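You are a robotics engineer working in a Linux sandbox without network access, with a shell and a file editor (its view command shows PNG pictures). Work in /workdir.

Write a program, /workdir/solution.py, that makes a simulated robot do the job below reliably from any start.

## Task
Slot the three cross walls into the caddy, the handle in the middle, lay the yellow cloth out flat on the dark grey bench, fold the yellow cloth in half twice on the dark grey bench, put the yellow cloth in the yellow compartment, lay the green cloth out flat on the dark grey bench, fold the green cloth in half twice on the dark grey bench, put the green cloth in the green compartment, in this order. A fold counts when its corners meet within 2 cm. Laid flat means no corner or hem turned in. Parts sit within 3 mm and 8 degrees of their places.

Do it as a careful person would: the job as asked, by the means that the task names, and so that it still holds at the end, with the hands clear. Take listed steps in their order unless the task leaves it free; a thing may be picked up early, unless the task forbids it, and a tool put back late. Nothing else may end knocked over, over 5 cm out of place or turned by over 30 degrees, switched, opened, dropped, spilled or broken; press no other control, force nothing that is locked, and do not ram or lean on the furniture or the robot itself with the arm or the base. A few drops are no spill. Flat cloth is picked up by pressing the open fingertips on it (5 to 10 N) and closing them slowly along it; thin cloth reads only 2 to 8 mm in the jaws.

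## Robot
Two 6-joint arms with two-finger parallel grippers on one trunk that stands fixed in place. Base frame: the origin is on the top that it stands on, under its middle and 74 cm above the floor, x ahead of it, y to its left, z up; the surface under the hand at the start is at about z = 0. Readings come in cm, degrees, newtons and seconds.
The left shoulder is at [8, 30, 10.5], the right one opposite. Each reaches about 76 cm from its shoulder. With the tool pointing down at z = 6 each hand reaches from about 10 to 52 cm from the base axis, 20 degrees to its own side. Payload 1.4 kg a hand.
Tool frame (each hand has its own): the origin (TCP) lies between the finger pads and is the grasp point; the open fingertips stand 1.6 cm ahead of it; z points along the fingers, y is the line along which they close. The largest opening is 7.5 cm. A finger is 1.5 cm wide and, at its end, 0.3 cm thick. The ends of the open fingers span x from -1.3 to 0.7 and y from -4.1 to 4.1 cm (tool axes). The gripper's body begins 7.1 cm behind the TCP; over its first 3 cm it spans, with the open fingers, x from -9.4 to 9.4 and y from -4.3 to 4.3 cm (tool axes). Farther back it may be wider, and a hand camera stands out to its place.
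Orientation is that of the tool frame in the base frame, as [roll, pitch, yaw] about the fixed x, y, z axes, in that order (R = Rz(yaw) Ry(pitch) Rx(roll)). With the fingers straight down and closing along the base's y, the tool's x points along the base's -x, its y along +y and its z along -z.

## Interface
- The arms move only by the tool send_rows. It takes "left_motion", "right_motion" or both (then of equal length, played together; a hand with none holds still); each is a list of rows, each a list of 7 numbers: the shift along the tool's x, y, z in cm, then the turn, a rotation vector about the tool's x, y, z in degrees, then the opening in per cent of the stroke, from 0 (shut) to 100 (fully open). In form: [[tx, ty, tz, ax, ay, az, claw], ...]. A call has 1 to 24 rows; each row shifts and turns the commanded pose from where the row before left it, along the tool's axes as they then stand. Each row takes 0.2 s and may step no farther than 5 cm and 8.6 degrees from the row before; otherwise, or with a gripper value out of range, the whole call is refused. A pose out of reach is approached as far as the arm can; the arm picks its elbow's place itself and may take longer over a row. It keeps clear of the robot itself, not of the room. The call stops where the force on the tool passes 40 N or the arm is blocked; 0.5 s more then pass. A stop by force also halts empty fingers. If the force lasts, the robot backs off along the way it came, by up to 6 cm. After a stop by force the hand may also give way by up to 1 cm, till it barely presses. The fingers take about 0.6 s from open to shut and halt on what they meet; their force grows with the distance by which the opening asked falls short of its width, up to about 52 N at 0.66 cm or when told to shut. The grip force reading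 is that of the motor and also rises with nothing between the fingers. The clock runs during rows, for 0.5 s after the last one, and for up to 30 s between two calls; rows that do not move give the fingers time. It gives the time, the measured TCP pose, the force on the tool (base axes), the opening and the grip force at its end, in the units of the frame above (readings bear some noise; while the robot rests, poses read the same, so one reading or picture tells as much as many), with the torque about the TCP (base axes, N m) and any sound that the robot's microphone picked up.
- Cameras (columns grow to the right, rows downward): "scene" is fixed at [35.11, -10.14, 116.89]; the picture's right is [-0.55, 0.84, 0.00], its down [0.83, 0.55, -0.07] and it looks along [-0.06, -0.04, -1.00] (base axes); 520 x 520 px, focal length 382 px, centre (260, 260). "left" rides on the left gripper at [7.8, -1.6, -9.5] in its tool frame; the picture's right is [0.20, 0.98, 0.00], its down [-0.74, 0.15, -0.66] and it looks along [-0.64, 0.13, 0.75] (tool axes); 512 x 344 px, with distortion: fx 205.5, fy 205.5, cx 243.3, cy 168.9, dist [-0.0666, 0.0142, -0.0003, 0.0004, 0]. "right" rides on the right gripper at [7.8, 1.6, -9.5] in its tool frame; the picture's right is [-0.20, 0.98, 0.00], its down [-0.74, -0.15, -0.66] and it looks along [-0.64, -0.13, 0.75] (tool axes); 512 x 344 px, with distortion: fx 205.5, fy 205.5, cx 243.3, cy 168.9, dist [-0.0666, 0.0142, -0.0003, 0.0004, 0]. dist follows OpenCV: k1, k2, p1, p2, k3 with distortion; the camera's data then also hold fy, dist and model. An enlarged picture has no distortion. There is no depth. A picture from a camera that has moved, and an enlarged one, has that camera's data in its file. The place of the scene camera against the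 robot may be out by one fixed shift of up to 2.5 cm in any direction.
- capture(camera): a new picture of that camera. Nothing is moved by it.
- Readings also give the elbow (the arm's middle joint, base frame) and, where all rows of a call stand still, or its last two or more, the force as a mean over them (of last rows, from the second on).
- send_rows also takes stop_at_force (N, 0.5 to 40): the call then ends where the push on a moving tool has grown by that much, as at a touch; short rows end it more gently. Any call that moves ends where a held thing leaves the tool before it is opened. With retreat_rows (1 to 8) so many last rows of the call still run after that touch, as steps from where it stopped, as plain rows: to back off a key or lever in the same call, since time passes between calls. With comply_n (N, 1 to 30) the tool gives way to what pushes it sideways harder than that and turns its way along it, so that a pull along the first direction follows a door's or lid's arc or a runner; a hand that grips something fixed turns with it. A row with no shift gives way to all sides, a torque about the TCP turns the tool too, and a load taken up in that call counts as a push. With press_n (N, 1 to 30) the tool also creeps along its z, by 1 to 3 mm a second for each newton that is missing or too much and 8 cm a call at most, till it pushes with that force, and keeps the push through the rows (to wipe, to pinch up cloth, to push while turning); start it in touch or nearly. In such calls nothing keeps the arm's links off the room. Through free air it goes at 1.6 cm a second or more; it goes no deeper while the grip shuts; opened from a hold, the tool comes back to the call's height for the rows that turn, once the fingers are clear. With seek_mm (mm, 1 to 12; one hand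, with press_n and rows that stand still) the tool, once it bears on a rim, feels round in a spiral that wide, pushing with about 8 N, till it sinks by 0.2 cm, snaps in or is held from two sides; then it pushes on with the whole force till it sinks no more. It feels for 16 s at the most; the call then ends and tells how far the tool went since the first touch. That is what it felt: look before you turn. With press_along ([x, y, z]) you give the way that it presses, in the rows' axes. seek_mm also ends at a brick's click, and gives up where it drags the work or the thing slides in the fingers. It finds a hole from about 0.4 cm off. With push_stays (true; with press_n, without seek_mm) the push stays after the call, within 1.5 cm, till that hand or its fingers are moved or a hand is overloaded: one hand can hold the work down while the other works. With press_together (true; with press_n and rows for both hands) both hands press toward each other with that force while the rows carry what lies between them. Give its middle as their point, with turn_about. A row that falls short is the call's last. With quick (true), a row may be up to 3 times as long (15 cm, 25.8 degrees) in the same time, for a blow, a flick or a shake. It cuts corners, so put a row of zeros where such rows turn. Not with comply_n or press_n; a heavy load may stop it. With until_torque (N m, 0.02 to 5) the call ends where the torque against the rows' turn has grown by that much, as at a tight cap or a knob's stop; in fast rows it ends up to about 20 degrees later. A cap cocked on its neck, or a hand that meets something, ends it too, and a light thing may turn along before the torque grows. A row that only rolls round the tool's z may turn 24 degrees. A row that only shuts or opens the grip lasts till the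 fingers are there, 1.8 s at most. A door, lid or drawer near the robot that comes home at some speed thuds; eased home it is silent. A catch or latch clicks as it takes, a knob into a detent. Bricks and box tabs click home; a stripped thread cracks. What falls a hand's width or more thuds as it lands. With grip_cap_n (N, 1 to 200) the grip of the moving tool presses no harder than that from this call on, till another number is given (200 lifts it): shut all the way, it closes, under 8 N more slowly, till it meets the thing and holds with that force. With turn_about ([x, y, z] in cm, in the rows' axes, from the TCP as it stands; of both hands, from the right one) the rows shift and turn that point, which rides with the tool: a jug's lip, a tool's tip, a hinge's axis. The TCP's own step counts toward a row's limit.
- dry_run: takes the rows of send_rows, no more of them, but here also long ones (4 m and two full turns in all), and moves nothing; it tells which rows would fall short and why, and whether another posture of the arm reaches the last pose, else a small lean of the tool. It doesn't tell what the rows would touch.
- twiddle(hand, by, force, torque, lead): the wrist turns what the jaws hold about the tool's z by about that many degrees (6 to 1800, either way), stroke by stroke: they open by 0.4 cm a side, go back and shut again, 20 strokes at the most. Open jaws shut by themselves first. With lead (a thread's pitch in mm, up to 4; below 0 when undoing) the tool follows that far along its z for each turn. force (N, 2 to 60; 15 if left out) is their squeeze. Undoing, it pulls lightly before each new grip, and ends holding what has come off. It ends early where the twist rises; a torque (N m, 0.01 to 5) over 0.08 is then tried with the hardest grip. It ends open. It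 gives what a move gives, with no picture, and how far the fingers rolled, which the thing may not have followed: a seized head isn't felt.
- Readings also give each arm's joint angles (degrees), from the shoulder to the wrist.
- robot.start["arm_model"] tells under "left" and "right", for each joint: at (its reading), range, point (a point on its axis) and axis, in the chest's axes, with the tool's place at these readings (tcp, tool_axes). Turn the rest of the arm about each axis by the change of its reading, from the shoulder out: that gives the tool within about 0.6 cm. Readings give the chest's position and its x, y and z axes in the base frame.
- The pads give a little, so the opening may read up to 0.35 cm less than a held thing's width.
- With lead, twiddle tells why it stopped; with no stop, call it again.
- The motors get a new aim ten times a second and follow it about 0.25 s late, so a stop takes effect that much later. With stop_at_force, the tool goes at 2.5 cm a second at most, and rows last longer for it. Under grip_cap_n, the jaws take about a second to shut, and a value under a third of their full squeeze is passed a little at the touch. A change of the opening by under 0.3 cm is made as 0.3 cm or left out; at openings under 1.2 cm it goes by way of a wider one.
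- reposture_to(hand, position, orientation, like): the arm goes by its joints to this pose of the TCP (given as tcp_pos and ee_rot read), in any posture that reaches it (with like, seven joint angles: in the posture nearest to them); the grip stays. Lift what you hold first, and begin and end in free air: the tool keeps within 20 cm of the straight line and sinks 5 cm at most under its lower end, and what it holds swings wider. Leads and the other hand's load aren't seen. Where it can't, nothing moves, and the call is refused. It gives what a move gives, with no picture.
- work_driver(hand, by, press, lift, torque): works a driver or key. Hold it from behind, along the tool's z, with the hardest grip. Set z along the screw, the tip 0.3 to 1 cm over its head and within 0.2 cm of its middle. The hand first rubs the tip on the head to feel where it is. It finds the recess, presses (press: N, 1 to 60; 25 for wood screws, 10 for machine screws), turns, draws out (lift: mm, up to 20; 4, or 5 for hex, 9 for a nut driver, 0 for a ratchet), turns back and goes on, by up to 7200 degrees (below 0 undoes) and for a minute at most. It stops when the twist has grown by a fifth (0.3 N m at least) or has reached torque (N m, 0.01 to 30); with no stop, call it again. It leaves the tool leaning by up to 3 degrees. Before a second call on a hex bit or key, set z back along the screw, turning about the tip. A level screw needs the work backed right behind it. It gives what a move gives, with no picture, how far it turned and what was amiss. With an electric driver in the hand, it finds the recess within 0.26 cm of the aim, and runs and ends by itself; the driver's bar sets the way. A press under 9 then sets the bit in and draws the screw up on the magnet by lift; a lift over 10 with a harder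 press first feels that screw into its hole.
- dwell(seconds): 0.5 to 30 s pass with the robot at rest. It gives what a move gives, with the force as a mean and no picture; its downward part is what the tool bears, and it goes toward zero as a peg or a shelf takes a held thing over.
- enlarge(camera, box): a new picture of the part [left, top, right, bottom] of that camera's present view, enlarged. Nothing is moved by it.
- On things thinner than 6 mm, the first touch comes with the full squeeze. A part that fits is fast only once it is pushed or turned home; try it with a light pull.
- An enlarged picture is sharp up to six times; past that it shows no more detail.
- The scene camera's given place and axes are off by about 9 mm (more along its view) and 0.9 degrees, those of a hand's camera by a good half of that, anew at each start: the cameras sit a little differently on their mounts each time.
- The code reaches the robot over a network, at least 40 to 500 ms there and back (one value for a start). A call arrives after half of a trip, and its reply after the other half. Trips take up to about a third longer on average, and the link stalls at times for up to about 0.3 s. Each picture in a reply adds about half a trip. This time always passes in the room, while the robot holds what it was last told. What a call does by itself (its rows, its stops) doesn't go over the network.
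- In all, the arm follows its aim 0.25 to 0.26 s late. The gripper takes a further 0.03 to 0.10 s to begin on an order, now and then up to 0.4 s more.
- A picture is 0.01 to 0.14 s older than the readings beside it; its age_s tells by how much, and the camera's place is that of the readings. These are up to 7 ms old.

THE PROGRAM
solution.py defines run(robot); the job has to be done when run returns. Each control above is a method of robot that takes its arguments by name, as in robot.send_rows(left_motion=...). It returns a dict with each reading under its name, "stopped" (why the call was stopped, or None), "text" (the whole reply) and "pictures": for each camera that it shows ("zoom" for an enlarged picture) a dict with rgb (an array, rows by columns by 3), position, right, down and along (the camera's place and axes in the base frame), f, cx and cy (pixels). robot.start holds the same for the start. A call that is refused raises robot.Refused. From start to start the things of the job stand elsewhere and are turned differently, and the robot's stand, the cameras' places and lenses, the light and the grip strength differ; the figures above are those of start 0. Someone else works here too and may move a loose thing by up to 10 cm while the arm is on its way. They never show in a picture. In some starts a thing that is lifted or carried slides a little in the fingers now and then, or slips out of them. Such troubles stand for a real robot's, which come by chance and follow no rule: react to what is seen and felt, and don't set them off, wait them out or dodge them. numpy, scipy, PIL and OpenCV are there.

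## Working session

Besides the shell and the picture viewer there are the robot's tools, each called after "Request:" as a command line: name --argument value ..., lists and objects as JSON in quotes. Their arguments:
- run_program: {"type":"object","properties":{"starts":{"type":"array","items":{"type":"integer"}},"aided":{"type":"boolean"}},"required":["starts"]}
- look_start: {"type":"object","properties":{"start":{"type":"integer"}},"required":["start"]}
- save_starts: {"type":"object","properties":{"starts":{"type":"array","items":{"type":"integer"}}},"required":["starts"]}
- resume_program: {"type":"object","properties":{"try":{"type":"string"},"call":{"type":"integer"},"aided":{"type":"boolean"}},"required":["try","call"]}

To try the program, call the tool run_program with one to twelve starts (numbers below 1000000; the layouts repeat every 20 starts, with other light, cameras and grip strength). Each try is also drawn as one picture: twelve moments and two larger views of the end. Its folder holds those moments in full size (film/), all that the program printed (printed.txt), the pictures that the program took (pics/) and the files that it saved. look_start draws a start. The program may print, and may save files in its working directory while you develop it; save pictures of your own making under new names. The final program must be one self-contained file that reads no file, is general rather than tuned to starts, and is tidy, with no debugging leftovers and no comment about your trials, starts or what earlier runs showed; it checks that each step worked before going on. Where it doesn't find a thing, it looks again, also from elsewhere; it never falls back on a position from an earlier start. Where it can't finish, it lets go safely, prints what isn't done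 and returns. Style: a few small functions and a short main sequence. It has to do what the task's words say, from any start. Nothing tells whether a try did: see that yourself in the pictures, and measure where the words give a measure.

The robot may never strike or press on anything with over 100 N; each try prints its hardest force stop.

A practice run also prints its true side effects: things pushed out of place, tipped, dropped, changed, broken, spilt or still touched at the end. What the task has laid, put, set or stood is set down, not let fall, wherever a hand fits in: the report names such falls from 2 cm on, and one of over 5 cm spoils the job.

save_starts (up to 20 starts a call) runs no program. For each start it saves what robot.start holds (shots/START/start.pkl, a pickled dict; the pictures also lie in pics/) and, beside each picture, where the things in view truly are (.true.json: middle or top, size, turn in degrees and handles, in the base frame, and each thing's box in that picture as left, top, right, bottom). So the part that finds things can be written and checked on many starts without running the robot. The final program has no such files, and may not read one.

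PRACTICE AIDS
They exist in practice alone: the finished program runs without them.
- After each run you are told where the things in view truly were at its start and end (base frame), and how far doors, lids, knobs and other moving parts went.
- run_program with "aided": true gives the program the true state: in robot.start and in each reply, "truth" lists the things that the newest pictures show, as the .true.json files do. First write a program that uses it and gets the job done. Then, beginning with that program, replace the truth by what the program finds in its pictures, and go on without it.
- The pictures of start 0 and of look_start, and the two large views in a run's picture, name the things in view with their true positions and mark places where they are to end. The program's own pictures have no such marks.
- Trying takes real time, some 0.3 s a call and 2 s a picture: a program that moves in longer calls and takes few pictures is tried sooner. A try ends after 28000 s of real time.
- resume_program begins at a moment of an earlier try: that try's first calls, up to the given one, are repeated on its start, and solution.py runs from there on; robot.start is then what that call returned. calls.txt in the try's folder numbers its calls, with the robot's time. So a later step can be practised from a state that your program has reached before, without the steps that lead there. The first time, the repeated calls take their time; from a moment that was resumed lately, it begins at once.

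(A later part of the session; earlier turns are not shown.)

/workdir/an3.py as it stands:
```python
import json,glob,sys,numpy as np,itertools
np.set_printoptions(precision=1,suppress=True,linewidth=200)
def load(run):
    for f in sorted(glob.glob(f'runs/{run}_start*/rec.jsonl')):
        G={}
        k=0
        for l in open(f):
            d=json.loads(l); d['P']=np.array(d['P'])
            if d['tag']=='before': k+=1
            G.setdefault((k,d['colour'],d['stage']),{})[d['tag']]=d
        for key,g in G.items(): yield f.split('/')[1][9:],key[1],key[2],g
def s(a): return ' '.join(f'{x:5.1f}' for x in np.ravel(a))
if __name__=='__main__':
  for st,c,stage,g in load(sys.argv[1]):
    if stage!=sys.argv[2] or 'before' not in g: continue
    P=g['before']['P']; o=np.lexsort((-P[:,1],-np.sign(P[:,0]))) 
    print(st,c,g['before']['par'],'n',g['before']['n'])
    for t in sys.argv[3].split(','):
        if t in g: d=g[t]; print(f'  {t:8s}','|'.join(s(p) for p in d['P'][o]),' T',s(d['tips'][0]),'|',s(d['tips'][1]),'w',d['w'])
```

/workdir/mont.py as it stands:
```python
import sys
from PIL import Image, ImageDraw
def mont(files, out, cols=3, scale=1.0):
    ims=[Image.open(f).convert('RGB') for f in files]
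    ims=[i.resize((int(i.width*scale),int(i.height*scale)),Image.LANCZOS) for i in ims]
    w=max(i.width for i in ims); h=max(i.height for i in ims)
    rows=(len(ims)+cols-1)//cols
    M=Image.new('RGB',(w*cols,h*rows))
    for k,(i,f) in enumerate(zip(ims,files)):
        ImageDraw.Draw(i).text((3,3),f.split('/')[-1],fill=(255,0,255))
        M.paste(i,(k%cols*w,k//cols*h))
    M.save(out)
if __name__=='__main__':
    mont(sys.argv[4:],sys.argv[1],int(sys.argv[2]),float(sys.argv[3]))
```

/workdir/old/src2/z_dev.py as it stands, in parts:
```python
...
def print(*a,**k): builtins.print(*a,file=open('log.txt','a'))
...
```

```bash
cd /workdir; grep -B12 -A6 "TEXT 210" runs/081_start171/log.txt | cut -c1-420; echo; grep -B8 -A3 "RETRY fold Lost('a corner" runs/081_start168/log.txt | cut -c1-330; echo; sed -n '/## yellow_once/,/## yellow_in/p' runs/081_start166/log.txt | grep -v "level\|touch" | cut -c1-330
```

```text
  level -0.39 push 8.0 r t=308.4 c=184 real=466 tip=[ 31.88 -25.73   0.14] d=[-0.13  0.07  0.04] dR=[ 0.3 -0.2 -0.3] F=[0.8 0.1 9.7] w=7.49
  level 0.11 push 8.0 r t=309.2 c=185 real=468 tip=[ 31.9  -25.85   0.1 ] d=[-0.1  -0.04  0.03] dR=[ 0.2 -0.7 -0.5] F=[-3.5 -0.2  9.1] w=7.49
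  swivelled -92 r t=317.0 c=187 real=494 tip=[ 34.53 -26.15   0.28] d=[2.03 0.07 0.21] dR=[ 0.1 -4.2  1.3] F=[2.7 0.4 8.4] w=7.49
  see yellow at [ 30.67 -27.04] -215.8 size [28.29 14.59] area 380 bow [-0.01  0.01] sides [13.87 27.79 13.84 27.43] fill [0.25 0.25 0.28 0.28] TRUE open 0.54 top 1.2 d [ 0.2  0.9 27.7 27.8 27.9 28. ] corners [ 14.6 -24.7   0.1] [ 37.6 -40.7   0.2] [ 37.5 -40.6   0.1] [ 15.3 -24.1   0.1]
  touch r t=332.4 c=196 real=513 tip=[ 30.45 -27.05   0.35] d=[-0.23 -0.01  0.25] dR=[ 0.  -0.   0.1] F=[ 0.  -0.6  1.2] w=7.49
  level 0.32 push 8.0 r t=333.8 c=197 real=518 tip=[ 30.63 -27.17   0.15] d=[-0.05 -0.13  0.05] dR=[-0.  -0.3 -0.1] F=[ 1.1 -0.6  8.8] w=7.49
  level 0.15 push 8.0 r t=334.6 c=198 real=520 tip=[ 30.64 -27.18   0.1 ] d=[-0.03 -0.14  0.03] dR=[ 0.1 -0.4 -0.4] F=[-1.1 -0.3  8.5] w=7.49
  level -0.33 push 8.0 r t=335.4 c=199 real=522 tip=[ 30.65 -27.16   0.15] d=[-0.03 -0.12  0.11] dR=[ 0.5 -0.2 -0. ] F=[-3.1 -1.9  6.7] w=7.49
  level -0.22 push 8.4 r t=336.1 c=200 real=524 tip=[ 30.67 -27.28   0.17] d=[-0.01 -0.23  0.16] dR=[ 0.   0.1 -0.3] F=[0.9 1.3 7.3] w=7.49
  level -0.03 push 8.7 r t=336.9 c=201 real=527 tip=[ 30.66 -27.24   0.09] d=[-0.01 -0.2   0.11] dR=[ 0.1 -0.5  0.1] F=[1.8 0.1 8.4] w=7.49
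  swivelled 36 r t=340.1 c=202 real=537 tip=[ 32.25 -26.65   0.16] d=[-0.25 -0.43  0.18] dR=[-0.1  0.5 -0.3] F=[-2.8 -2.8  7.2] w=7.49
  see yellow at [ 32.04 -26.56] -183.2 size [28.45 14.53] area 382 bow [-0.02  0.01] sides [13.82 27.58 13.6  27.39] fill [0.28 0.28 0.3  0.3 ] TRUE open 0.53 top 1.1 d [ 0.2  0.9 27.7 27.9 27.9 28.1] corners [ 17.  -33.1   0.1] [ 45.1 -34.2   0.2] [ 44.9 -34.2   0.1] [ 17.3 -32.2   0.1]
   TEXT 210 ["right hand out of reach, approached as far as the arm can: row 19 (row 19: the arm would meet the robot's body; short by 1.1 cm and 6.0 degrees)"]
RETRY fold Stopped('a pose was out of reach')
PAR flat {}
## yellow_flat call 222 t=376.1
  see yellow at [ 32.03 -26.53] -2.7 size [28.53 14.56] area 382 bow [ 0.03 -0.02] sides [13.69 27.19 13.74 27.58] fill [0.31 0.32 0.28 0.28] TRUE open 0.53 top 1.1 d [ 0.1  0.9 27.7 27.8 27.9 28. ] corners [ 17.  -33.1   0.1] [ 45.  -34.2   0.2] [ 44.9 -34.2   0.1] [ 17.3 -32.2   0.1]
 spread [ 46.4 -20.6   0. ] [ 45. -34.   0.] angle -6
   hem [-2.45 -3.99] hidden False held True

PAR flat {}
## yellow_flat call 114 t=184.5
  see yellow at [ 37.41 -58.26] -5.2 size [28.41 29.37] area 730 bow [-0.13  0.48] sides [27.26 26.54 27.18 25.4 ] fill [0.32 0.31 0.29 0.29] TRUE open 1.0 top 0.3 d [27.6 28.  28.2 28.3 38.9 40.3] corners [ 50.2 -74.8   0.1] [ 52.9 -46.9  -2.2] [ 25.7 -42.8   0.1] [ 22.2 -70.7   0.1] err [0.6 0.3 2.7 1. ]
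 slide [ 37.41 -58.26   0.  ] -> [ 32.5  -25.81   0.  ] by 5 cost -9 path [ 37.   -47.    31.07 -14.63]
  see yellow at [ 32.66 -25.87] -3.0 size [29.15 28.65] area 770 bow [-0.43  0.29] sides [27.57 27.59 27.57 27.59] fill [0.29 0.3  0.29 0.26] TRUE open 1.0 top 0.3 d [28.1 28.1 28.1 28.3 39.4 40.2] corners [ 46.6 -41.1   0.1] [ 47.5 -13.    0.1] [ 19.5 -11.5   0.1] [ 18.4 -39.6   0.3] err [0.3 0.4 0.5 0.5]
PAR once {}
## yellow_once call 126 t=215.8
   hem [ 2.03 -2.21] hidden False held True
RETRY fold Lost('a corner of the yellow cloth is not where it was')
PAR flat {}
## yellow_flat call 136 t=228.2
  see yellow at [ 32.66 -25.86] -3.0 size [29.16 28.67] area 770 bow [-0.43  0.29] sides [27.57 27.59 27.57 27.59] fill [0.29 0.3  0.29 0.26] TRUE open 1.0 top 0.3 d [28.1 28.1 28.1 28.3 39.4 40.2] corners [ 46.6 -41.1   0.1] [ 47.5 -13.    0.1] [ 19.5 -11.5   0.1] [ 18.4 -39.6   0.3] err [0.3 0.4 0.5 0.5]

## yellow_once call 126 t=238.0
   hem [ 0.4  -0.71] hidden False held True
   hem [-0.53 -0.59] hidden False held True
   hem [-0.4  -0.27] hidden False held True
   hem [-0.61 -0.32] hidden False held True
   before   w [5.02 4.99] d [28.1 28.2 28.2 28.3 39.6 40.3] P [ 14.8 -14.5   0.1] [14.5 13.7  0.1] [-13.9  13.8   0.1] [-13.4 -14.3   0.3]
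  pinched l t=260.9 c=139 real=375 tip=[ 32.57 -15.27   0.47] d=[0.34 0.   0.4 ] dR=[-0.5 -0.3  0.3] F=[-3.6  4.3 10.7] w=0.2
  pinched r t=260.9 c=139 real=375 tip=[ 32.92 -38.66   0.06] d=[-0.18  0.01  0.02] dR=[0.3 0.2 0.4] F=[ 1.  -1.  11.3] w=0.14
   pinched  w [0.2  0.14] d [24.2 24.5 28.  28.2 36.9 37.4] P [ 12.3 -14.8   0.1] [12.8 13.4  0.1] [-11.3  14.2   0.1] [-12.2 -13.8   0.3]
  see yellow at [ 24.91 -26.66] -2.8 size [15.33 28.26] area 381 bow [-0.02 -0.37] sides [27.75 13.36 25.98 14.94] fill [0.28 0.34 0.33 0.27] TRUE open 0.54 top 1.6 d [ 0.6  5.6 25.8 26.4 27.6 28.2] corners [ 32.  -41.1   0.1] [ 32.  -12.9   0.2] [ 32.  -13.5   0.1] [ 26.9 -38.9   0.1]
   done     w [2.95 2.99] d [ 0.6  5.6 25.8 26.4 27.6 28.2] P [ -1.1 -14.9   0.1] [-0.1 13.3  0.2] [-0.1 12.7  0.1] [ -6.1 -12.4   0.1]
PAR twice {'cap': 10}
## yellow_twice call 147 t=279.7
  swivelled -89 r t=302.6 c=159 real=464 tip=[ 31.52 -25.13   0.11] d=[-0.98  0.75  0.13] dR=[2.  1.6 1.2] F=[-5.2  0.   7.2] w=7.47
  see yellow at [ 31.68 -26.23] -69.6 size [15.21 28.25] area 379 bow [ 0.03 -0.33] sides [27.83 13.82 26.19 14.87] fill [0.26 0.31 0.32 0.27] TRUE open 0.53 top 1.4 d [ 0.5  5.3 26.  26.6 27.7 28.2] corners [ 21.2 -38.3   0.1] [ 47.2 -27.3   0.2] [ 46.7 -27.5   0.1] [ 21.2 -33.    0.1]
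  swivelled -55 r t=329.0 c=170 real=516 tip=[ 32.02 -26.22   0.07] d=[-0.48 -0.35 -0.03] dR=[-0.9  0.9  0.8] F=[-3.2 -0.4  8.2] w=7.49
  see yellow at [ 32.13 -25.82] -125.0 size [15.21 28.29] area 381 bow [-0.06 -0.27] sides [28.1  13.85 26.55 14.87] fill [0.25 0.28 0.31 0.22] TRUE open 0.54 top 1.4 d [ 0.6  5.2 26.  26.6 27.6 28.2] corners [ 16.4 -23.9   0.1] [ 40.1 -39.2   0.2] [ 39.6 -38.9   0.1] [ 20.6 -21.    0.1]
  swivelled -55 r t=358.4 c=185 real=572 tip=[ 32.66 -26.     0.04] d=[ 0.16 -0.13  0.06] dR=[-0.2 -0.3  1. ] F=[-1.2 -0.5  7.6] w=7.49
  see yellow at [ 32.51 -25.6 ] -181.3 size [15.05 28.09] area 384 bow [-0.07 -0.38] sides [27.55 13.55 26.26 14.55] fill [0.3  0.3  0.35 0.29] TRUE open 0.52 top 1.3 d [ 0.5  5.2 26.  26.5 27.6 28.1] corners [ 25.4 -11.4   0.1] [ 25.9 -39.5   0.2] [ 25.8 -39.    0.1] [ 30.2 -13.3   0.1]
   hem [-0.26 -0.11] hidden False held True
   before   w [0.   4.99] d [ 0.5  4.9 25.8 26.3 27.1 27.6] P [-13.6  -7.2   0.1] [14.  -6.3  0.2] [13.5 -6.4  0.1] [-12.   -2.5   0. ]
  pinched r t=397.4 c=208 real=671 tip=[ 29.17 -35.83   0.05] d=[-0.5  -0.23  0.1 ] dR=[-0.5  0.7 -0.2] F=[ 1.9 -3.6 13.2] w=0.32
   pinched  w [0.   0.32] d [ 1.9  4.9 22.4 23.7 23.9 25.1] P [-13.6  -7.2   0.1] [11.5 -5.6  0.5] [10.2 -5.   1.7] [-12.   -2.5   0. ]
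   hem [-0.11 -0.2 ] hidden False held False
   sight6   w [0.   0.31] d [ 1.8  5.  15.8 16.5 17.1 17.6] P [-14.1  -7.1   0.1] [ 1.4 -6.2  8.5] [ 0.1 -5.4  9.5] [-12.3  -2.4   0.1]
   hem [ 0.01 -0.1 ] hidden False held True
   sight2.5 w [0.   0.31] d [ 1.8  5.   9.3  9.9 10.2 10.7] P [-14.1  -7.1   0.1] [-5.8 -5.8  6.7] [-7.2 -5.   7.4] [-12.3  -2.4   0.1]
   hem [-0.06  0.1 ] hidden False held True
   sight1.5 w [0.   0.31] d [1.7 4.6 5.  5.3 5.5 6. ] P [-14.2  -7.1   0.1] [-9.  -5.6  2.8] [-10.4  -5.    3.5] [-12.3  -2.4   0.1]
   down     w [0.   0.31] d [1.8 3.7 4.5 4.5 5.  5. ] P [-14.1  -7.1   0.1] [-9.7 -5.5  2.1] [-11.2  -4.8   2.7] [-12.3  -2.4   0.1]
   ironed   w [0.   3.01] d [1.1 1.8 2.2 4.1 4.8 5. ] P [-14.1  -7.1   0.1] [-15.5  -6.    0.2] [-13.3  -6.3   0.2] [-12.3  -2.4   0. ]
  see yellow at [ 33.09 -17.65] -88.9 size [14.93 14.98] area 193 bow [-0.21 -0.45] sides [13.76 11.03 14.03 13.69] fill [0.29 0.36 0.38 0.33] TRUE open 0.26 top 3.6 d [1.2 1.7 2.5 4.3 4.7 5. ] corners [ 25.7 -11.5   0.1] [ 26.8 -10.2   0.2] [ 26.1 -12.6   0.2] [ 30.3 -13.3   0. ]
   done     w [0.   2.02] d [1.2 1.7 2.5 4.3 4.7 5. ] P [-14.   -7.2   0.1] [-15.3  -6.1   0.2] [-12.9  -6.7   0.2] [-12.2  -2.5   0. ]
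PAR in {}
## yellow_in call 251 t=469.8
```

```bash
cd /workdir; cat > an20.py <<'E'
from an3 import *
for st,c,sg,g in load(sys.argv[1]):
    if sg=='twice' and 'done' in g:
        line=f"{st}{c[0]} {g['done']['par']}"
        for t in ('ironed','done'):
            if t in g: line+=f" {t[:3]} z "+s(g[t]['P'][[0,3,1,2],2])
        b=g['before']; p=g['pinched']; d=g['down']
        line+=f" | w {p['w'][1]:.2f} tip-hem {p['tips'][1][0]-b['P'][1,0]:.1f} lat {p['tips'][1][1]-b['P'][1,1]:.1f} | down tip {s(np.array(d['tips'][1])-b['P'][0])} moved0 {s((g['done']['P'][0]-b['P'][0])[:2])}"
        P=g['done']['P']; line+=f" m{max(np.linalg.norm(a-b) for a in P for b in P):.1f}"
        print(line,end='')
    if sg=='in' and 'done' in g:
        P=g['done']['P']; print(f" -> m{max(np.linalg.norm(a-b) for a in P for b in P):.1f}",' '.join(f"{P[i,0]-P[0,0]:4.1f},{P[i,1]-P[0,1]:4.1f},{P[i,2]-P[0,2]:3.1f}" for i in (3,1,2)))
E
python3 an20.py 081
```

```text
164y {'cap': 10} iro z   0.2   0.1   0.3   0.5 don z   0.2   0.1   0.3   0.5 | w 0.54 tip-hem -3.1 lat 4.3 | down tip   3.2   4.7   1.3 moved0  -0.7  -0.1 m1.3 -> m1.3  0.7, 0.7,-0.1  0.0, 0.6,0.1  0.6, 1.1,0.2
164g {'cap': 10} iro z   0.2   0.1   0.4   1.0 don z   0.2   0.1   0.4   0.9 | w 0.57 tip-hem -3.5 lat 4.1 | down tip   3.0   4.8   1.3 moved0  -1.0   0.1 m1.3 -> m1.6  0.8, 0.6,-0.2  0.1, 0.5,0.0  1.2, 1.0,0.5
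165y {'cap': 200} iro z   0.2   0.1   0.3   0.8 don z   0.2   0.1   0.3   0.7 | w 0.32 tip-hem -3.5 lat 3.7 | down tip   2.7   4.5   1.4 moved0  -0.9  -0.1 m1.8 -> m1.2  1.0, 0.6,-0.1  0.2,-0.1,0.2  0.8, 0.1,0.5
165g {'cap': 200} iro z   0.2   0.1   0.7   1.0 don z   0.2   0.1   0.7   1.1 | w 0.35 tip-hem -3.7 lat 3.6 | down tip   3.6   3.2   1.0 moved0   1.0  -1.9 m2.4 -> m1.3  1.1, 0.6,-0.1 -0.1, 0.5,0.4  0.7, 0.7,0.9
166y {'cap': 10} iro z   0.1   0.0   0.2   0.2 don z   0.1   0.0   0.2   0.2 | w 0.32 tip-hem -3.7 lat 3.3 | down tip   3.3   4.5   1.5 moved0  -0.4  -0.0 m5.0 -> m2.1  0.3, 2.1,0.0 -0.4, 1.3,0.4  1.5, 1.0,0.3
166g {'cap': 200} iro z   0.3   0.1   0.6   1.2 don z   0.2   0.1   0.3   0.6 | w 0.31 tip-hem -3.3 lat 3.2 | down tip   3.4   3.8   1.6 moved0  -0.3  -0.1 m2.0 -> m1.9  0.8, 0.6,-0.1 -1.1, 0.4,0.0 -0.5, 0.6,0.3
 -> m1.2  1.0, 0.6,-0.3  0.3, 0.4,0.1  0.6, 1.0,0.3
167y {'cap': 200} iro z   0.2   0.1   0.5   1.2 don z   0.2   0.1   0.4   1.1 | w 0.36 tip-hem -3.8 lat 3.7 | down tip   2.9   4.5   1.5 moved0  -0.8   0.3 m1.6 -> m1.5  0.8, 0.6,-0.1  0.1, 0.5,0.4  0.7, 1.0,0.8
167g {'cap': 200} iro z   0.2   0.1   0.7   1.2 don z   0.2   0.1   0.7   1.2 | w 0.34 tip-hem -4.0 lat 4.0 | down tip   3.0   4.3   1.4 moved0  -0.5  -0.1 m2.3 -> m2.6  1.2, 0.6,-0.2  0.5,-1.9,-0.1  1.7,-1.8,0.7
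168y {'cap': 200} iro z   0.2   0.1   0.7   1.2 don z   0.2   0.1   0.6   1.0 | w 0.32 tip-hem -3.4 lat 3.8 | down tip   3.5   4.4   1.4 moved0  -0.5  -0.1 m1.5 -> m1.4  0.9, 0.5,-0.1  0.1, 0.3,0.4  1.0, 0.3,1.0
168g {'cap': 200} iro z   0.1   0.1   0.8   0.1 don z   0.1   0.1   0.3   0.1 | w 1.12 tip-hem -2.7 lat 4.2 | down tip   2.6   4.4   0.6 moved0  -2.6  -0.3 m18.4169y {'cap': 200} iro z   0.1   0.1   0.3   1.0 don z   0.1   0.1   0.2   0.9 | w 0.35 tip-hem -3.5 lat 3.6 | down tip   2.9   4.4   1.5 moved0  -0.8  -0.1 m2.0 -> m1.4  1.3, 0.4,-0.1  0.3, 0.0,0.1  1.2, 0.1,0.7
169g {'cap': 200} iro z   0.2   0.1   0.8   1.4 don z   0.2   0.1   0.7   1.2 | w 0.35 tip-hem -3.2 lat 3.5 | down tip   3.3   4.6   1.3 moved0  -0.9   0.3 m1.7 -> m1.7  0.9, 0.7,-0.2 -0.1, 0.8,0.4  0.7, 1.2,0.9
170y {'cap': 200} iro z   0.2   0.1   0.3   0.6 don z   0.2   0.1   0.3   0.5 | w 0.42 tip-hem -3.7 lat 3.5 | down tip   2.8   4.4   1.7 moved0  -0.7  -0.2 m1.1 -> m1.0  0.7, 0.6,-0.1  0.1, 0.1,0.1  0.7, 0.7,0.3
170g {'cap': 200} iro z   0.2   0.1   0.7   1.4 don z   0.2   0.1   0.6   1.3 | w 0.40 tip-hem -3.9 lat 3.0 | down tip   4.0   3.5   1.5 moved0   0.4  -0.8 m1.5 -> m1.6  0.9, 0.6,-0.1 -0.1, 0.4,0.4  1.0, 0.7,1.1
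172y {'cap': 10} iro z   0.1   0.1   0.5   0.8 don z   0.1   0.1   0.4   0.7 | w 0.50 tip-hem -3.6 lat 3.9 | down tip   3.2   4.3   1.5 moved0  -0.5   0.0 m1.8 -> m1.5  1.0, 0.3,-0.1  0.1, 0.5,0.1  0.7, 1.2,0.5
172g {'cap': 200} iro z   0.1   0.1   0.1   0.6 don z   0.1   0.1   0.1   0.6 | w 0.22 tip-hem -3.6 lat 2.3 | down tip   3.6   3.1   1.3 moved0   0.1  -0.4 m2.4 -> m2.9  2.9,-0.1,-0.1  0.1,-0.1,0.0  0.3, 0.7,0.4
173y {'cap': 200} iro z   0.2   0.1   0.5   1.1 don z   0.2   0.1   0.5   1.0 | w 0.32 tip-hem -3.4 lat 3.4 | down tip   3.5   4.2   1.2 moved0  -0.3   0.0 m1.2 -> m1.2  0.9, 0.5,-0.2  0.2, 0.3,0.3  0.9, 0.5,0.7
173g {'cap': 200} iro z   0.2   0.1   0.1   1.0 don z   0.2   0.1   0.1   0.9 | w 0.84 tip-hem 24.1 lat 3.4 | down tip   3.5   4.6   1.8 moved0   0.0  -0.1 m2.7 -> m2.4 -0.3, 1.9,0.1  1.3, 0.5,-0.1  0.1, 2.3,0.7
174y {'cap': 200} iro z   0.2   0.1   0.6   1.1 don z   0.2   0.1   0.5   0.8 | w 0.39 tip-hem -3.5 lat 4.2 | down tip   3.2   4.9   1.3 moved0  -0.5   0.0 m1.5 -> m1.3  0.9, 0.6,-0.1  0.2, 0.5,0.3  1.0, 0.6,0.5
174g {'cap': 10} iro z   0.2   0.1   0.6   1.1 don z   0.2   0.1   0.7   1.1 | w 0.62 tip-hem -3.4 lat 3.9 | down tip   4.4   3.5   1.1 moved0   2.1  -2.2 m2.9 -> m2.9  0.3, 1.1,-0.1 -1.9, 2.1,0.4 -0.5, 1.7,0.8
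 -> m1.4  1.1, 0.7,-0.3 -0.2, 0.9,0.3  0.8, 0.9,0.6
175y {'cap': 200} iro z   0.2   0.1   0.4   0.9 don z   0.2   0.1   0.3   0.9 | w 0.37 tip-hem -3.7 lat 4.9 | down tip   2.7   5.0   1.4 moved0  -0.7   0.0 m1.6 -> m1.4  1.2, 0.5,-0.1  0.0, 0.1,0.2  1.3,-0.1,0.6
175g {'cap': 200} iro z   0.2   0.1   1.0   1.3 don z   0.2   0.1   0.8   0.9 | w 0.31 tip-hem -3.7 lat 4.2 | down tip   3.0   5.1   1.5 moved0  -0.5  -0.1 m1.8 -> m1.3  0.9, 0.5,-0.2  0.3, 0.4,0.4  1.0, 0.5,0.6
```

```bash
cd /workdir; cat > an21.py <<'E'
from an3 import *
f=lambda v:'('+','.join(f'{x:4.1f}' for x in v)+')'
for st,c,sg,g in load(sys.argv[1]):
    if sg=='twice' and 'done' in g:
        b=g['before']['P']
        if np.linalg.norm(b[0]-b[3])>3: continue
        line=f"{st}{c[0]} near "+' '.join(f((g[t]['P'][0]-b[0])[:2]) for t in ('pinched','sight6','sight2.5','sight1.5','down','ironed') if t in g)
        for t in ('pinched','sight6','down'):
            tip=np.array(g[t]['tips'][1]); line+=f" |{t[:3]} "+f(g[t]['P'][1]-tip)+f(g[t]['P'][2]-tip)
        line+=' tip'+f((np.array(g['pinched']['tips'][1])-b[1])[:2])
        print(line)
E
python3 an21.py 081; grep -A40 "## green_twice" runs/081_start174/log.txt | grep -v "level\|touch" | cut -c1-260
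```

```text
164y near (-0.1, 0.0) (-0.8,-0.0) (-0.8,-0.0) (-0.8,-0.0) (-0.8,-0.0) (-0.8,-0.0) |pin ( 2.1,-3.4, 0.6)( 0.9,-3.5,-0.1) |sig ( 1.6,-3.6, 0.9)( 0.9,-3.5, 0.2) |dow ( 1.3,-3.6, 1.1)( 0.9,-3.3, 0.2) tip(-3.1, 4.3)
164g near ( 0.0, 0.0) (-0.8, 0.0) (-0.9, 0.0) (-0.9, 0.0) (-1.0, 0.2) (-1.1, 0.1) |pin ( 2.1,-3.2, 0.5)( 1.3,-3.0,-0.1) |sig ( 1.8,-3.6, 0.7)( 1.1,-3.3,-0.0) |dow ( 1.5,-3.5, 1.0)( 0.9,-3.1, 0.2) tip(-3.5, 4.1)
165y near ( 0.0, 0.0) (-0.9, 0.1) (-0.9, 0.1) (-1.0, 0.1) (-1.1, 0.2) (-1.1, 0.1) |pin ( 1.8,-3.2, 0.9)( 0.7,-3.3,-0.1) |sig ( 1.4,-3.4, 1.1)( 0.6,-3.4, 0.1) |dow ( 1.1,-3.4, 1.1)( 0.5,-3.3, 0.2) tip(-3.5, 3.7)
165g near ( 0.0, 0.0) ( 0.1,-1.0) ( 0.1,-1.0) (-0.1,-0.9) ( 0.9,-1.8) ( 0.8,-1.8) |pin ( 1.0,-3.3, 0.3)( 0.2,-3.1,-0.1) |sig ( 0.8,-3.4, 0.5)( 0.1,-3.2, 0.0) |dow ( 0.7,-3.3, 0.6)( 0.1,-3.2,-0.1) tip(-3.7, 3.6)
166g near ( 0.0, 0.1) (-0.4, 0.0) (-0.4, 0.0) (-0.4, 0.0) (-0.4, 0.0) (-0.4, 0.0) |pin ( 1.5,-2.9, 0.6)( 0.9,-2.6,-0.1) |sig ( 1.5,-2.7, 1.1)( 0.7,-2.6, 0.1) |dow ( 1.1,-2.7, 1.1)( 0.5,-2.6, 0.1) tip(-3.3, 3.2)
167y near ( 0.0, 0.0) (-0.7, 0.3) (-0.7, 0.3) (-0.8, 0.3) (-0.9, 0.3) (-0.9, 0.3) |pin ( 1.2,-3.3, 0.0)( 0.3,-3.2,-0.1) |sig ( 1.0,-3.5, 0.3)( 0.1,-3.3,-0.0) |dow ( 0.9,-3.4, 0.4)( 0.1,-3.2,-0.1) tip(-3.8, 3.7)
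167g near ( 0.0, 0.1) (-0.4,-0.1) (-0.4,-0.1) (-0.4,-0.1) (-0.5,-0.1) (-0.5,-0.1) |pin ( 0.9,-3.5, 0.2)( 0.1,-3.3,-0.1) |sig ( 0.7,-3.7, 0.4)( 0.1,-3.4,-0.1) |dow ( 0.6,-3.5, 0.4)( 0.1,-3.2,-0.3) tip(-4.0, 4.0)
168y near ( 0.0, 0.0) (-0.3,-0.1) (-0.4,-0.1) (-0.4,-0.1) (-0.5,-0.1) (-0.5,-0.1) |pin ( 1.0,-3.3, 0.3)( 0.1,-3.3,-0.1) |sig ( 0.8,-3.5, 0.6)( 0.0,-3.5,-0.0) |dow ( 0.8,-3.5, 0.7)( 0.0,-3.5,-0.1) tip(-3.4, 3.8)
168g near (-0.1, 0.0) (-0.4,-0.2) (-0.6,-0.2) (-1.5,-0.2) (-2.6,-0.2) (-2.6,-0.3) |pin (-1.0,-2.1, 4.1)( 2.5,-2.8, 0.8) |sig (-2.0,-3.3, 2.7)(12.9,-3.5,-8.3) |dow (-2.7,-2.8, 2.7)(12.4,-8.4,-1.2) tip(-2.7, 4.2)
169y near ( 0.0, 0.0) (-0.8, 0.1) (-0.8, 0.1) (-0.9, 0.2) (-1.0, 0.2) (-1.0, 0.1) |pin ( 1.6,-3.4, 0.6)( 0.6,-3.1,-0.1) |sig ( 1.2,-3.5, 0.8)( 0.4,-3.3,-0.1) |dow ( 1.0,-3.6, 0.8)( 0.3,-3.3,-0.1) tip(-3.5, 3.6)
169g near ( 0.1, 0.0) (-0.6, 0.2) (-0.6, 0.2) (-0.6, 0.2) (-0.6, 0.2) (-0.9, 0.3) |pin ( 0.9,-3.3, 0.1)( 0.2,-2.9,-0.1) |sig ( 0.8,-3.5, 0.4)( 0.1,-3.1, 0.0) |dow ( 0.6,-3.3, 0.3)(-0.0,-3.0,-0.1) tip(-3.2, 3.5)
170y near ( 0.0, 0.0) (-0.7, 0.1) (-0.8, 0.2) (-0.8, 0.2) (-0.9, 0.2) (-0.8, 0.1) |pin ( 2.4,-2.5, 0.9)( 1.7,-2.0,-0.1) |sig ( 1.8,-3.1, 1.0)( 1.3,-2.8,-0.0) |dow ( 1.7,-3.2, 1.2)( 1.4,-2.8, 0.1) tip(-3.7, 3.5)
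170g near ( 0.0, 0.0) ( 0.3,-0.7) ( 0.3,-0.7) ( 0.2,-0.6) ( 0.2,-0.6) ( 0.2,-0.6) |pin ( 0.8,-2.9, 0.3)( 0.1,-2.7,-0.1) |sig ( 0.6,-3.2, 0.5)(-0.0,-3.0, 0.0) |dow ( 0.6,-3.1, 0.7)(-0.1,-2.9, 0.1) tip(-3.9, 3.0)
172y near ( 0.0, 0.0) (-0.5, 0.0) (-0.5, 0.0) (-0.6, 0.0) (-0.6, 0.0) (-0.6, 0.0) |pin ( 2.0,-3.1, 0.5)( 1.4,-2.9,-0.1) |sig ( 1.6,-3.4, 0.7)( 1.1,-3.1,-0.1) |dow ( 1.4,-3.5, 0.8)( 1.0,-3.2, 0.0) tip(-3.6, 3.9)
172g near ( 0.0, 0.0) ( 0.3,-0.1) ( 0.2,-0.2) ( 0.1,-0.2) ( 0.1,-0.2) ( 0.0,-0.3) |pin (-1.8,-1.5, 3.2)( 0.0,-0.6, 3.0) |sig (-2.8,-1.4, 2.5)(-0.7,-0.8, 2.9) |dow (-2.9,-1.9, 1.9)(-1.1,-0.9, 2.6) tip(-3.6, 2.3)
173y near ( 0.0, 0.1) (-0.1, 0.1) (-0.1, 0.1) (-0.1, 0.1) (-0.3, 0.0) (-0.4, 0.1) |pin ( 1.6,-3.0, 0.5)( 0.1,-3.0,-0.1) |sig ( 1.4,-3.2, 0.9)( 0.3,-3.2,-0.1) |dow ( 1.3,-3.4, 1.1)( 0.4,-3.3, 0.1) tip(-3.4, 3.4)
174y near (-0.0,-0.1) (-0.2,-0.1) (-0.2,-0.1) (-0.2,-0.1) (-0.4,-0.1) (-0.5, 0.0) |pin ( 1.2,-3.6, 0.3)( 0.4,-3.5, 0.1) |sig ( 1.0,-3.6, 0.5)( 0.1,-3.5,-0.1) |dow ( 1.1,-3.6, 0.6)( 0.4,-3.5,-0.1) tip(-3.5, 4.2)
174g near ( 0.2, 0.0) ( 0.7,-1.1) ( 0.7,-1.1) ( 0.6,-1.0) ( 2.1,-2.2) ( 2.1,-2.2) |pin ( 0.8,-3.5, 0.6)( 0.1,-3.3, 0.1) |sig ( 0.4,-3.7, 0.5)(-0.1,-3.6,-0.2) |dow ( 0.3,-3.5, 0.6)(-0.1,-3.4,-0.2) tip(-3.4, 3.9)
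175y near ( 0.0, 0.0) (-0.5, 0.0) (-0.6, 0.0) (-0.6, 0.0) (-0.7, 0.0) (-0.7, 0.0) |pin ( 1.9,-4.2, 0.6)( 1.3,-4.2,-0.0) |sig ( 1.3,-4.3, 0.4)( 0.8,-4.3, 0.0) |dow ( 1.4,-3.9, 0.7)( 1.0,-3.9, 0.0) tip(-3.7, 4.9)
175g near ( 0.0, 0.0) (-0.2,-0.2) (-0.2,-0.1) (-0.3, 0.0) (-0.4,-0.1) (-0.5,-0.1) |pin ( 1.1,-3.4, 0.4)( 0.4,-3.5,-0.0) |sig ( 0.9,-3.6, 0.5)( 0.2,-3.6,-0.1) |dow ( 0.8,-3.5, 0.4)( 0.3,-3.5,-0.2) tip(-3.7, 4.2)
## green_twice call 373 t=833.8
  swivelled -90 r t=860.1 c=384 real=1470 tip=[ 32.37 -25.78  -0.08] d=[-0.13  0.26 -0.09] dR=[1.1 1.  1.3] F=[-4.3 -0.6  7.8] w=7.49
  see green at [ 32.7 -25.2] -84.5 size [14.51 28.58] area 381 bow [0.04 0.  ] sides [27.56 13.49 27.38 13.77] fill [0.31 0.3  0.31 0.27] TRUE open 0.53 top 1.3 d [ 0.3  0.7 27.6 27.6 28.  28.1] corners [ 19.1 -33.5   0.2] [ 47.  -30.7   0.1] [ 47.  -30.4   0.
  swivelled -96 r t=895.4 c=397 real=1523 tip=[ 32.57 -26.25  -0.  ] d=[ 0.07 -0.2  -0.1 ] dR=[-0.6  0.3  0.9] F=[ 3.4  0.6 10. ] w=7.49
  see green at [ 32.71 -25.91] -181.8 size [14.45 28.47] area 383 bow [ 0.03 -0.01] sides [27.57 13.78 27.37 13.8 ] fill [0.28 0.29 0.3  0.29] TRUE open 0.53 top 1.3 d [ 0.2  0.8 27.4 27.5 27.9 28. ] corners [ 26.  -11.4   0.2] [ 25.4 -39.4   0.1] [ 25.6 -39.5
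   hem [-0.21 -0.49] hidden False held True
   before   w [0.   4.99] d [ 0.2  0.8 27.  27.1 27.5 27.6] P [-13.9  -6.9   0.2] [13.7 -6.9  0.1] [13.8 -6.7  0.1] [-13.4  -6.3   0. ]
   STOP 419 stopped in row 12 (right hand): the held thing left the tool; the commanded pose is now the measured one
  pinched r t=947.3 c=424 real=1619 tip=[ 29.46 -36.33  -0.02] d=[ 0.1  -0.31  0.06] dR=[-0.1 -0.3 -0.5] F=[ 0.9 -3.  13.8] w=0.62
   pinched  w [0.   0.62] d [ 0.8  0.9 23.5 24.  24.2 24.7] P [-13.7  -6.9   0.2] [11.1 -6.5  0.6] [10.3 -6.3  0.1] [-13.2  -6.3   0. ]
   hem [-0.37 -1.4 ] hidden False held False
   sight6   w [0.   0.55] d [ 0.9  1.2 15.8 15.9 16.6 16.7] P [-13.1  -8.    0.2] [ 1.2 -6.7  8.8] [ 0.6 -6.7  8.1] [-13.   -6.8   0.1]
   hem [-1.07 -1.09] hidden False held False
   sight2.5 w [0.   0.55] d [0.9 1.2 8.5 8.8 9.3 9.5] P [-13.1  -8.    0.2] [-6.5 -6.   6.7] [-6.8 -5.9  5.9] [-13.   -6.8   0.1]
   hem [-1.07 -0.8 ] hidden False held True
   sight1.5 w [0.   0.55] d [0.9 1.1 3.6 4.2 4.3 4.8] P [-13.2  -7.9   0.2] [-9.8 -5.8  2.8] [-10.1  -5.7   2. ] [-13.   -6.8   0.1]
   down     w [0.   0.55] d [0.9 1.2 2.5 3.2 3.3 3.8] P [-11.8  -9.1   0.2] [-9.1 -6.9  1.9] [-9.6 -6.8  1.1] [-11.6  -7.9   0.1]
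   ironed   w [0. 3.] d [1.1 1.3 1.7 2.3 2.5 2.9] P [-11.8  -9.1   0.2] [-13.9  -7.2   0.6] [-12.7  -7.3   1.1] [-11.6  -8.    0.1]
  see green at [ 31.8 -19.2] -90.0 size [15.  15.8] area 207 bow [-0.04 -0.38] sides [13.72 13.7  13.5  14.65] fill [0.28 0.31 0.31 0.3 ] TRUE open 0.28 top 1.9 d [1.2 1.3 1.6 2.3 2.5 2.9] corners [ 24.  -13.9   0.2] [ 25.9 -11.7   0.7] [ 25.9 -12.9   1.1] [ 2
   done     w [0.   2.03] d [1.2 1.3 1.6 2.3 2.5 2.9] P [-11.8  -9.1   0.2] [-13.9  -7.2   0.7] [-12.7  -7.3   1.1] [-11.6  -7.9   0.1]
PAR in {}
## green_in call 467 t=1032.4
   locate share 0.56 moved [-0.44 -0.44 -0.18] [-0.   -0.13  0.33]
  swivelled 90 r t=1060.2 c=479 real=1856 tip=[ 30.12 -24.15   0.36] d=[0.12 1.28 0.29] dR=[ 4.  -0.3 -0.8] F=[ 2.4  2.3 14. ] w=7.49
```

```bash
cd /workdir; for s in 174 164; do ls runs/081_start$s/k*s.jpg | tail -3; done; python3 mont.py v/m.png 3 1 $(ls runs/081_start174/k*s.jpg | tail -3) $(ls runs/081_start164/k*s.jpg | tail -3) $(ls runs/081_start165/k*s.jpg | tail -3); for s in 164 165 167 169 170 174 175; do grep -A60 "_twice call" runs/081_start$s/log.txt | grep -B1 "sight[0-9]" | grep hem | awk '{printf "%s%s ", $(NF-2)=="True"?"H":"", $NF}'; echo; done
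```

```text
runs/081_start174/k088_431s.jpg
runs/081_start174/k089_433s.jpg
runs/081_start174/k090_435s.jpg
runs/081_start164/k103_440s.jpg
runs/081_start164/k104_442s.jpg
runs/081_start164/k105_444s.jpg
False True True False True True 
True True True False False True 
True True True True True True 
False False True False True True 
True True True True True True 
False True True False False True 
False True True False False True 
```

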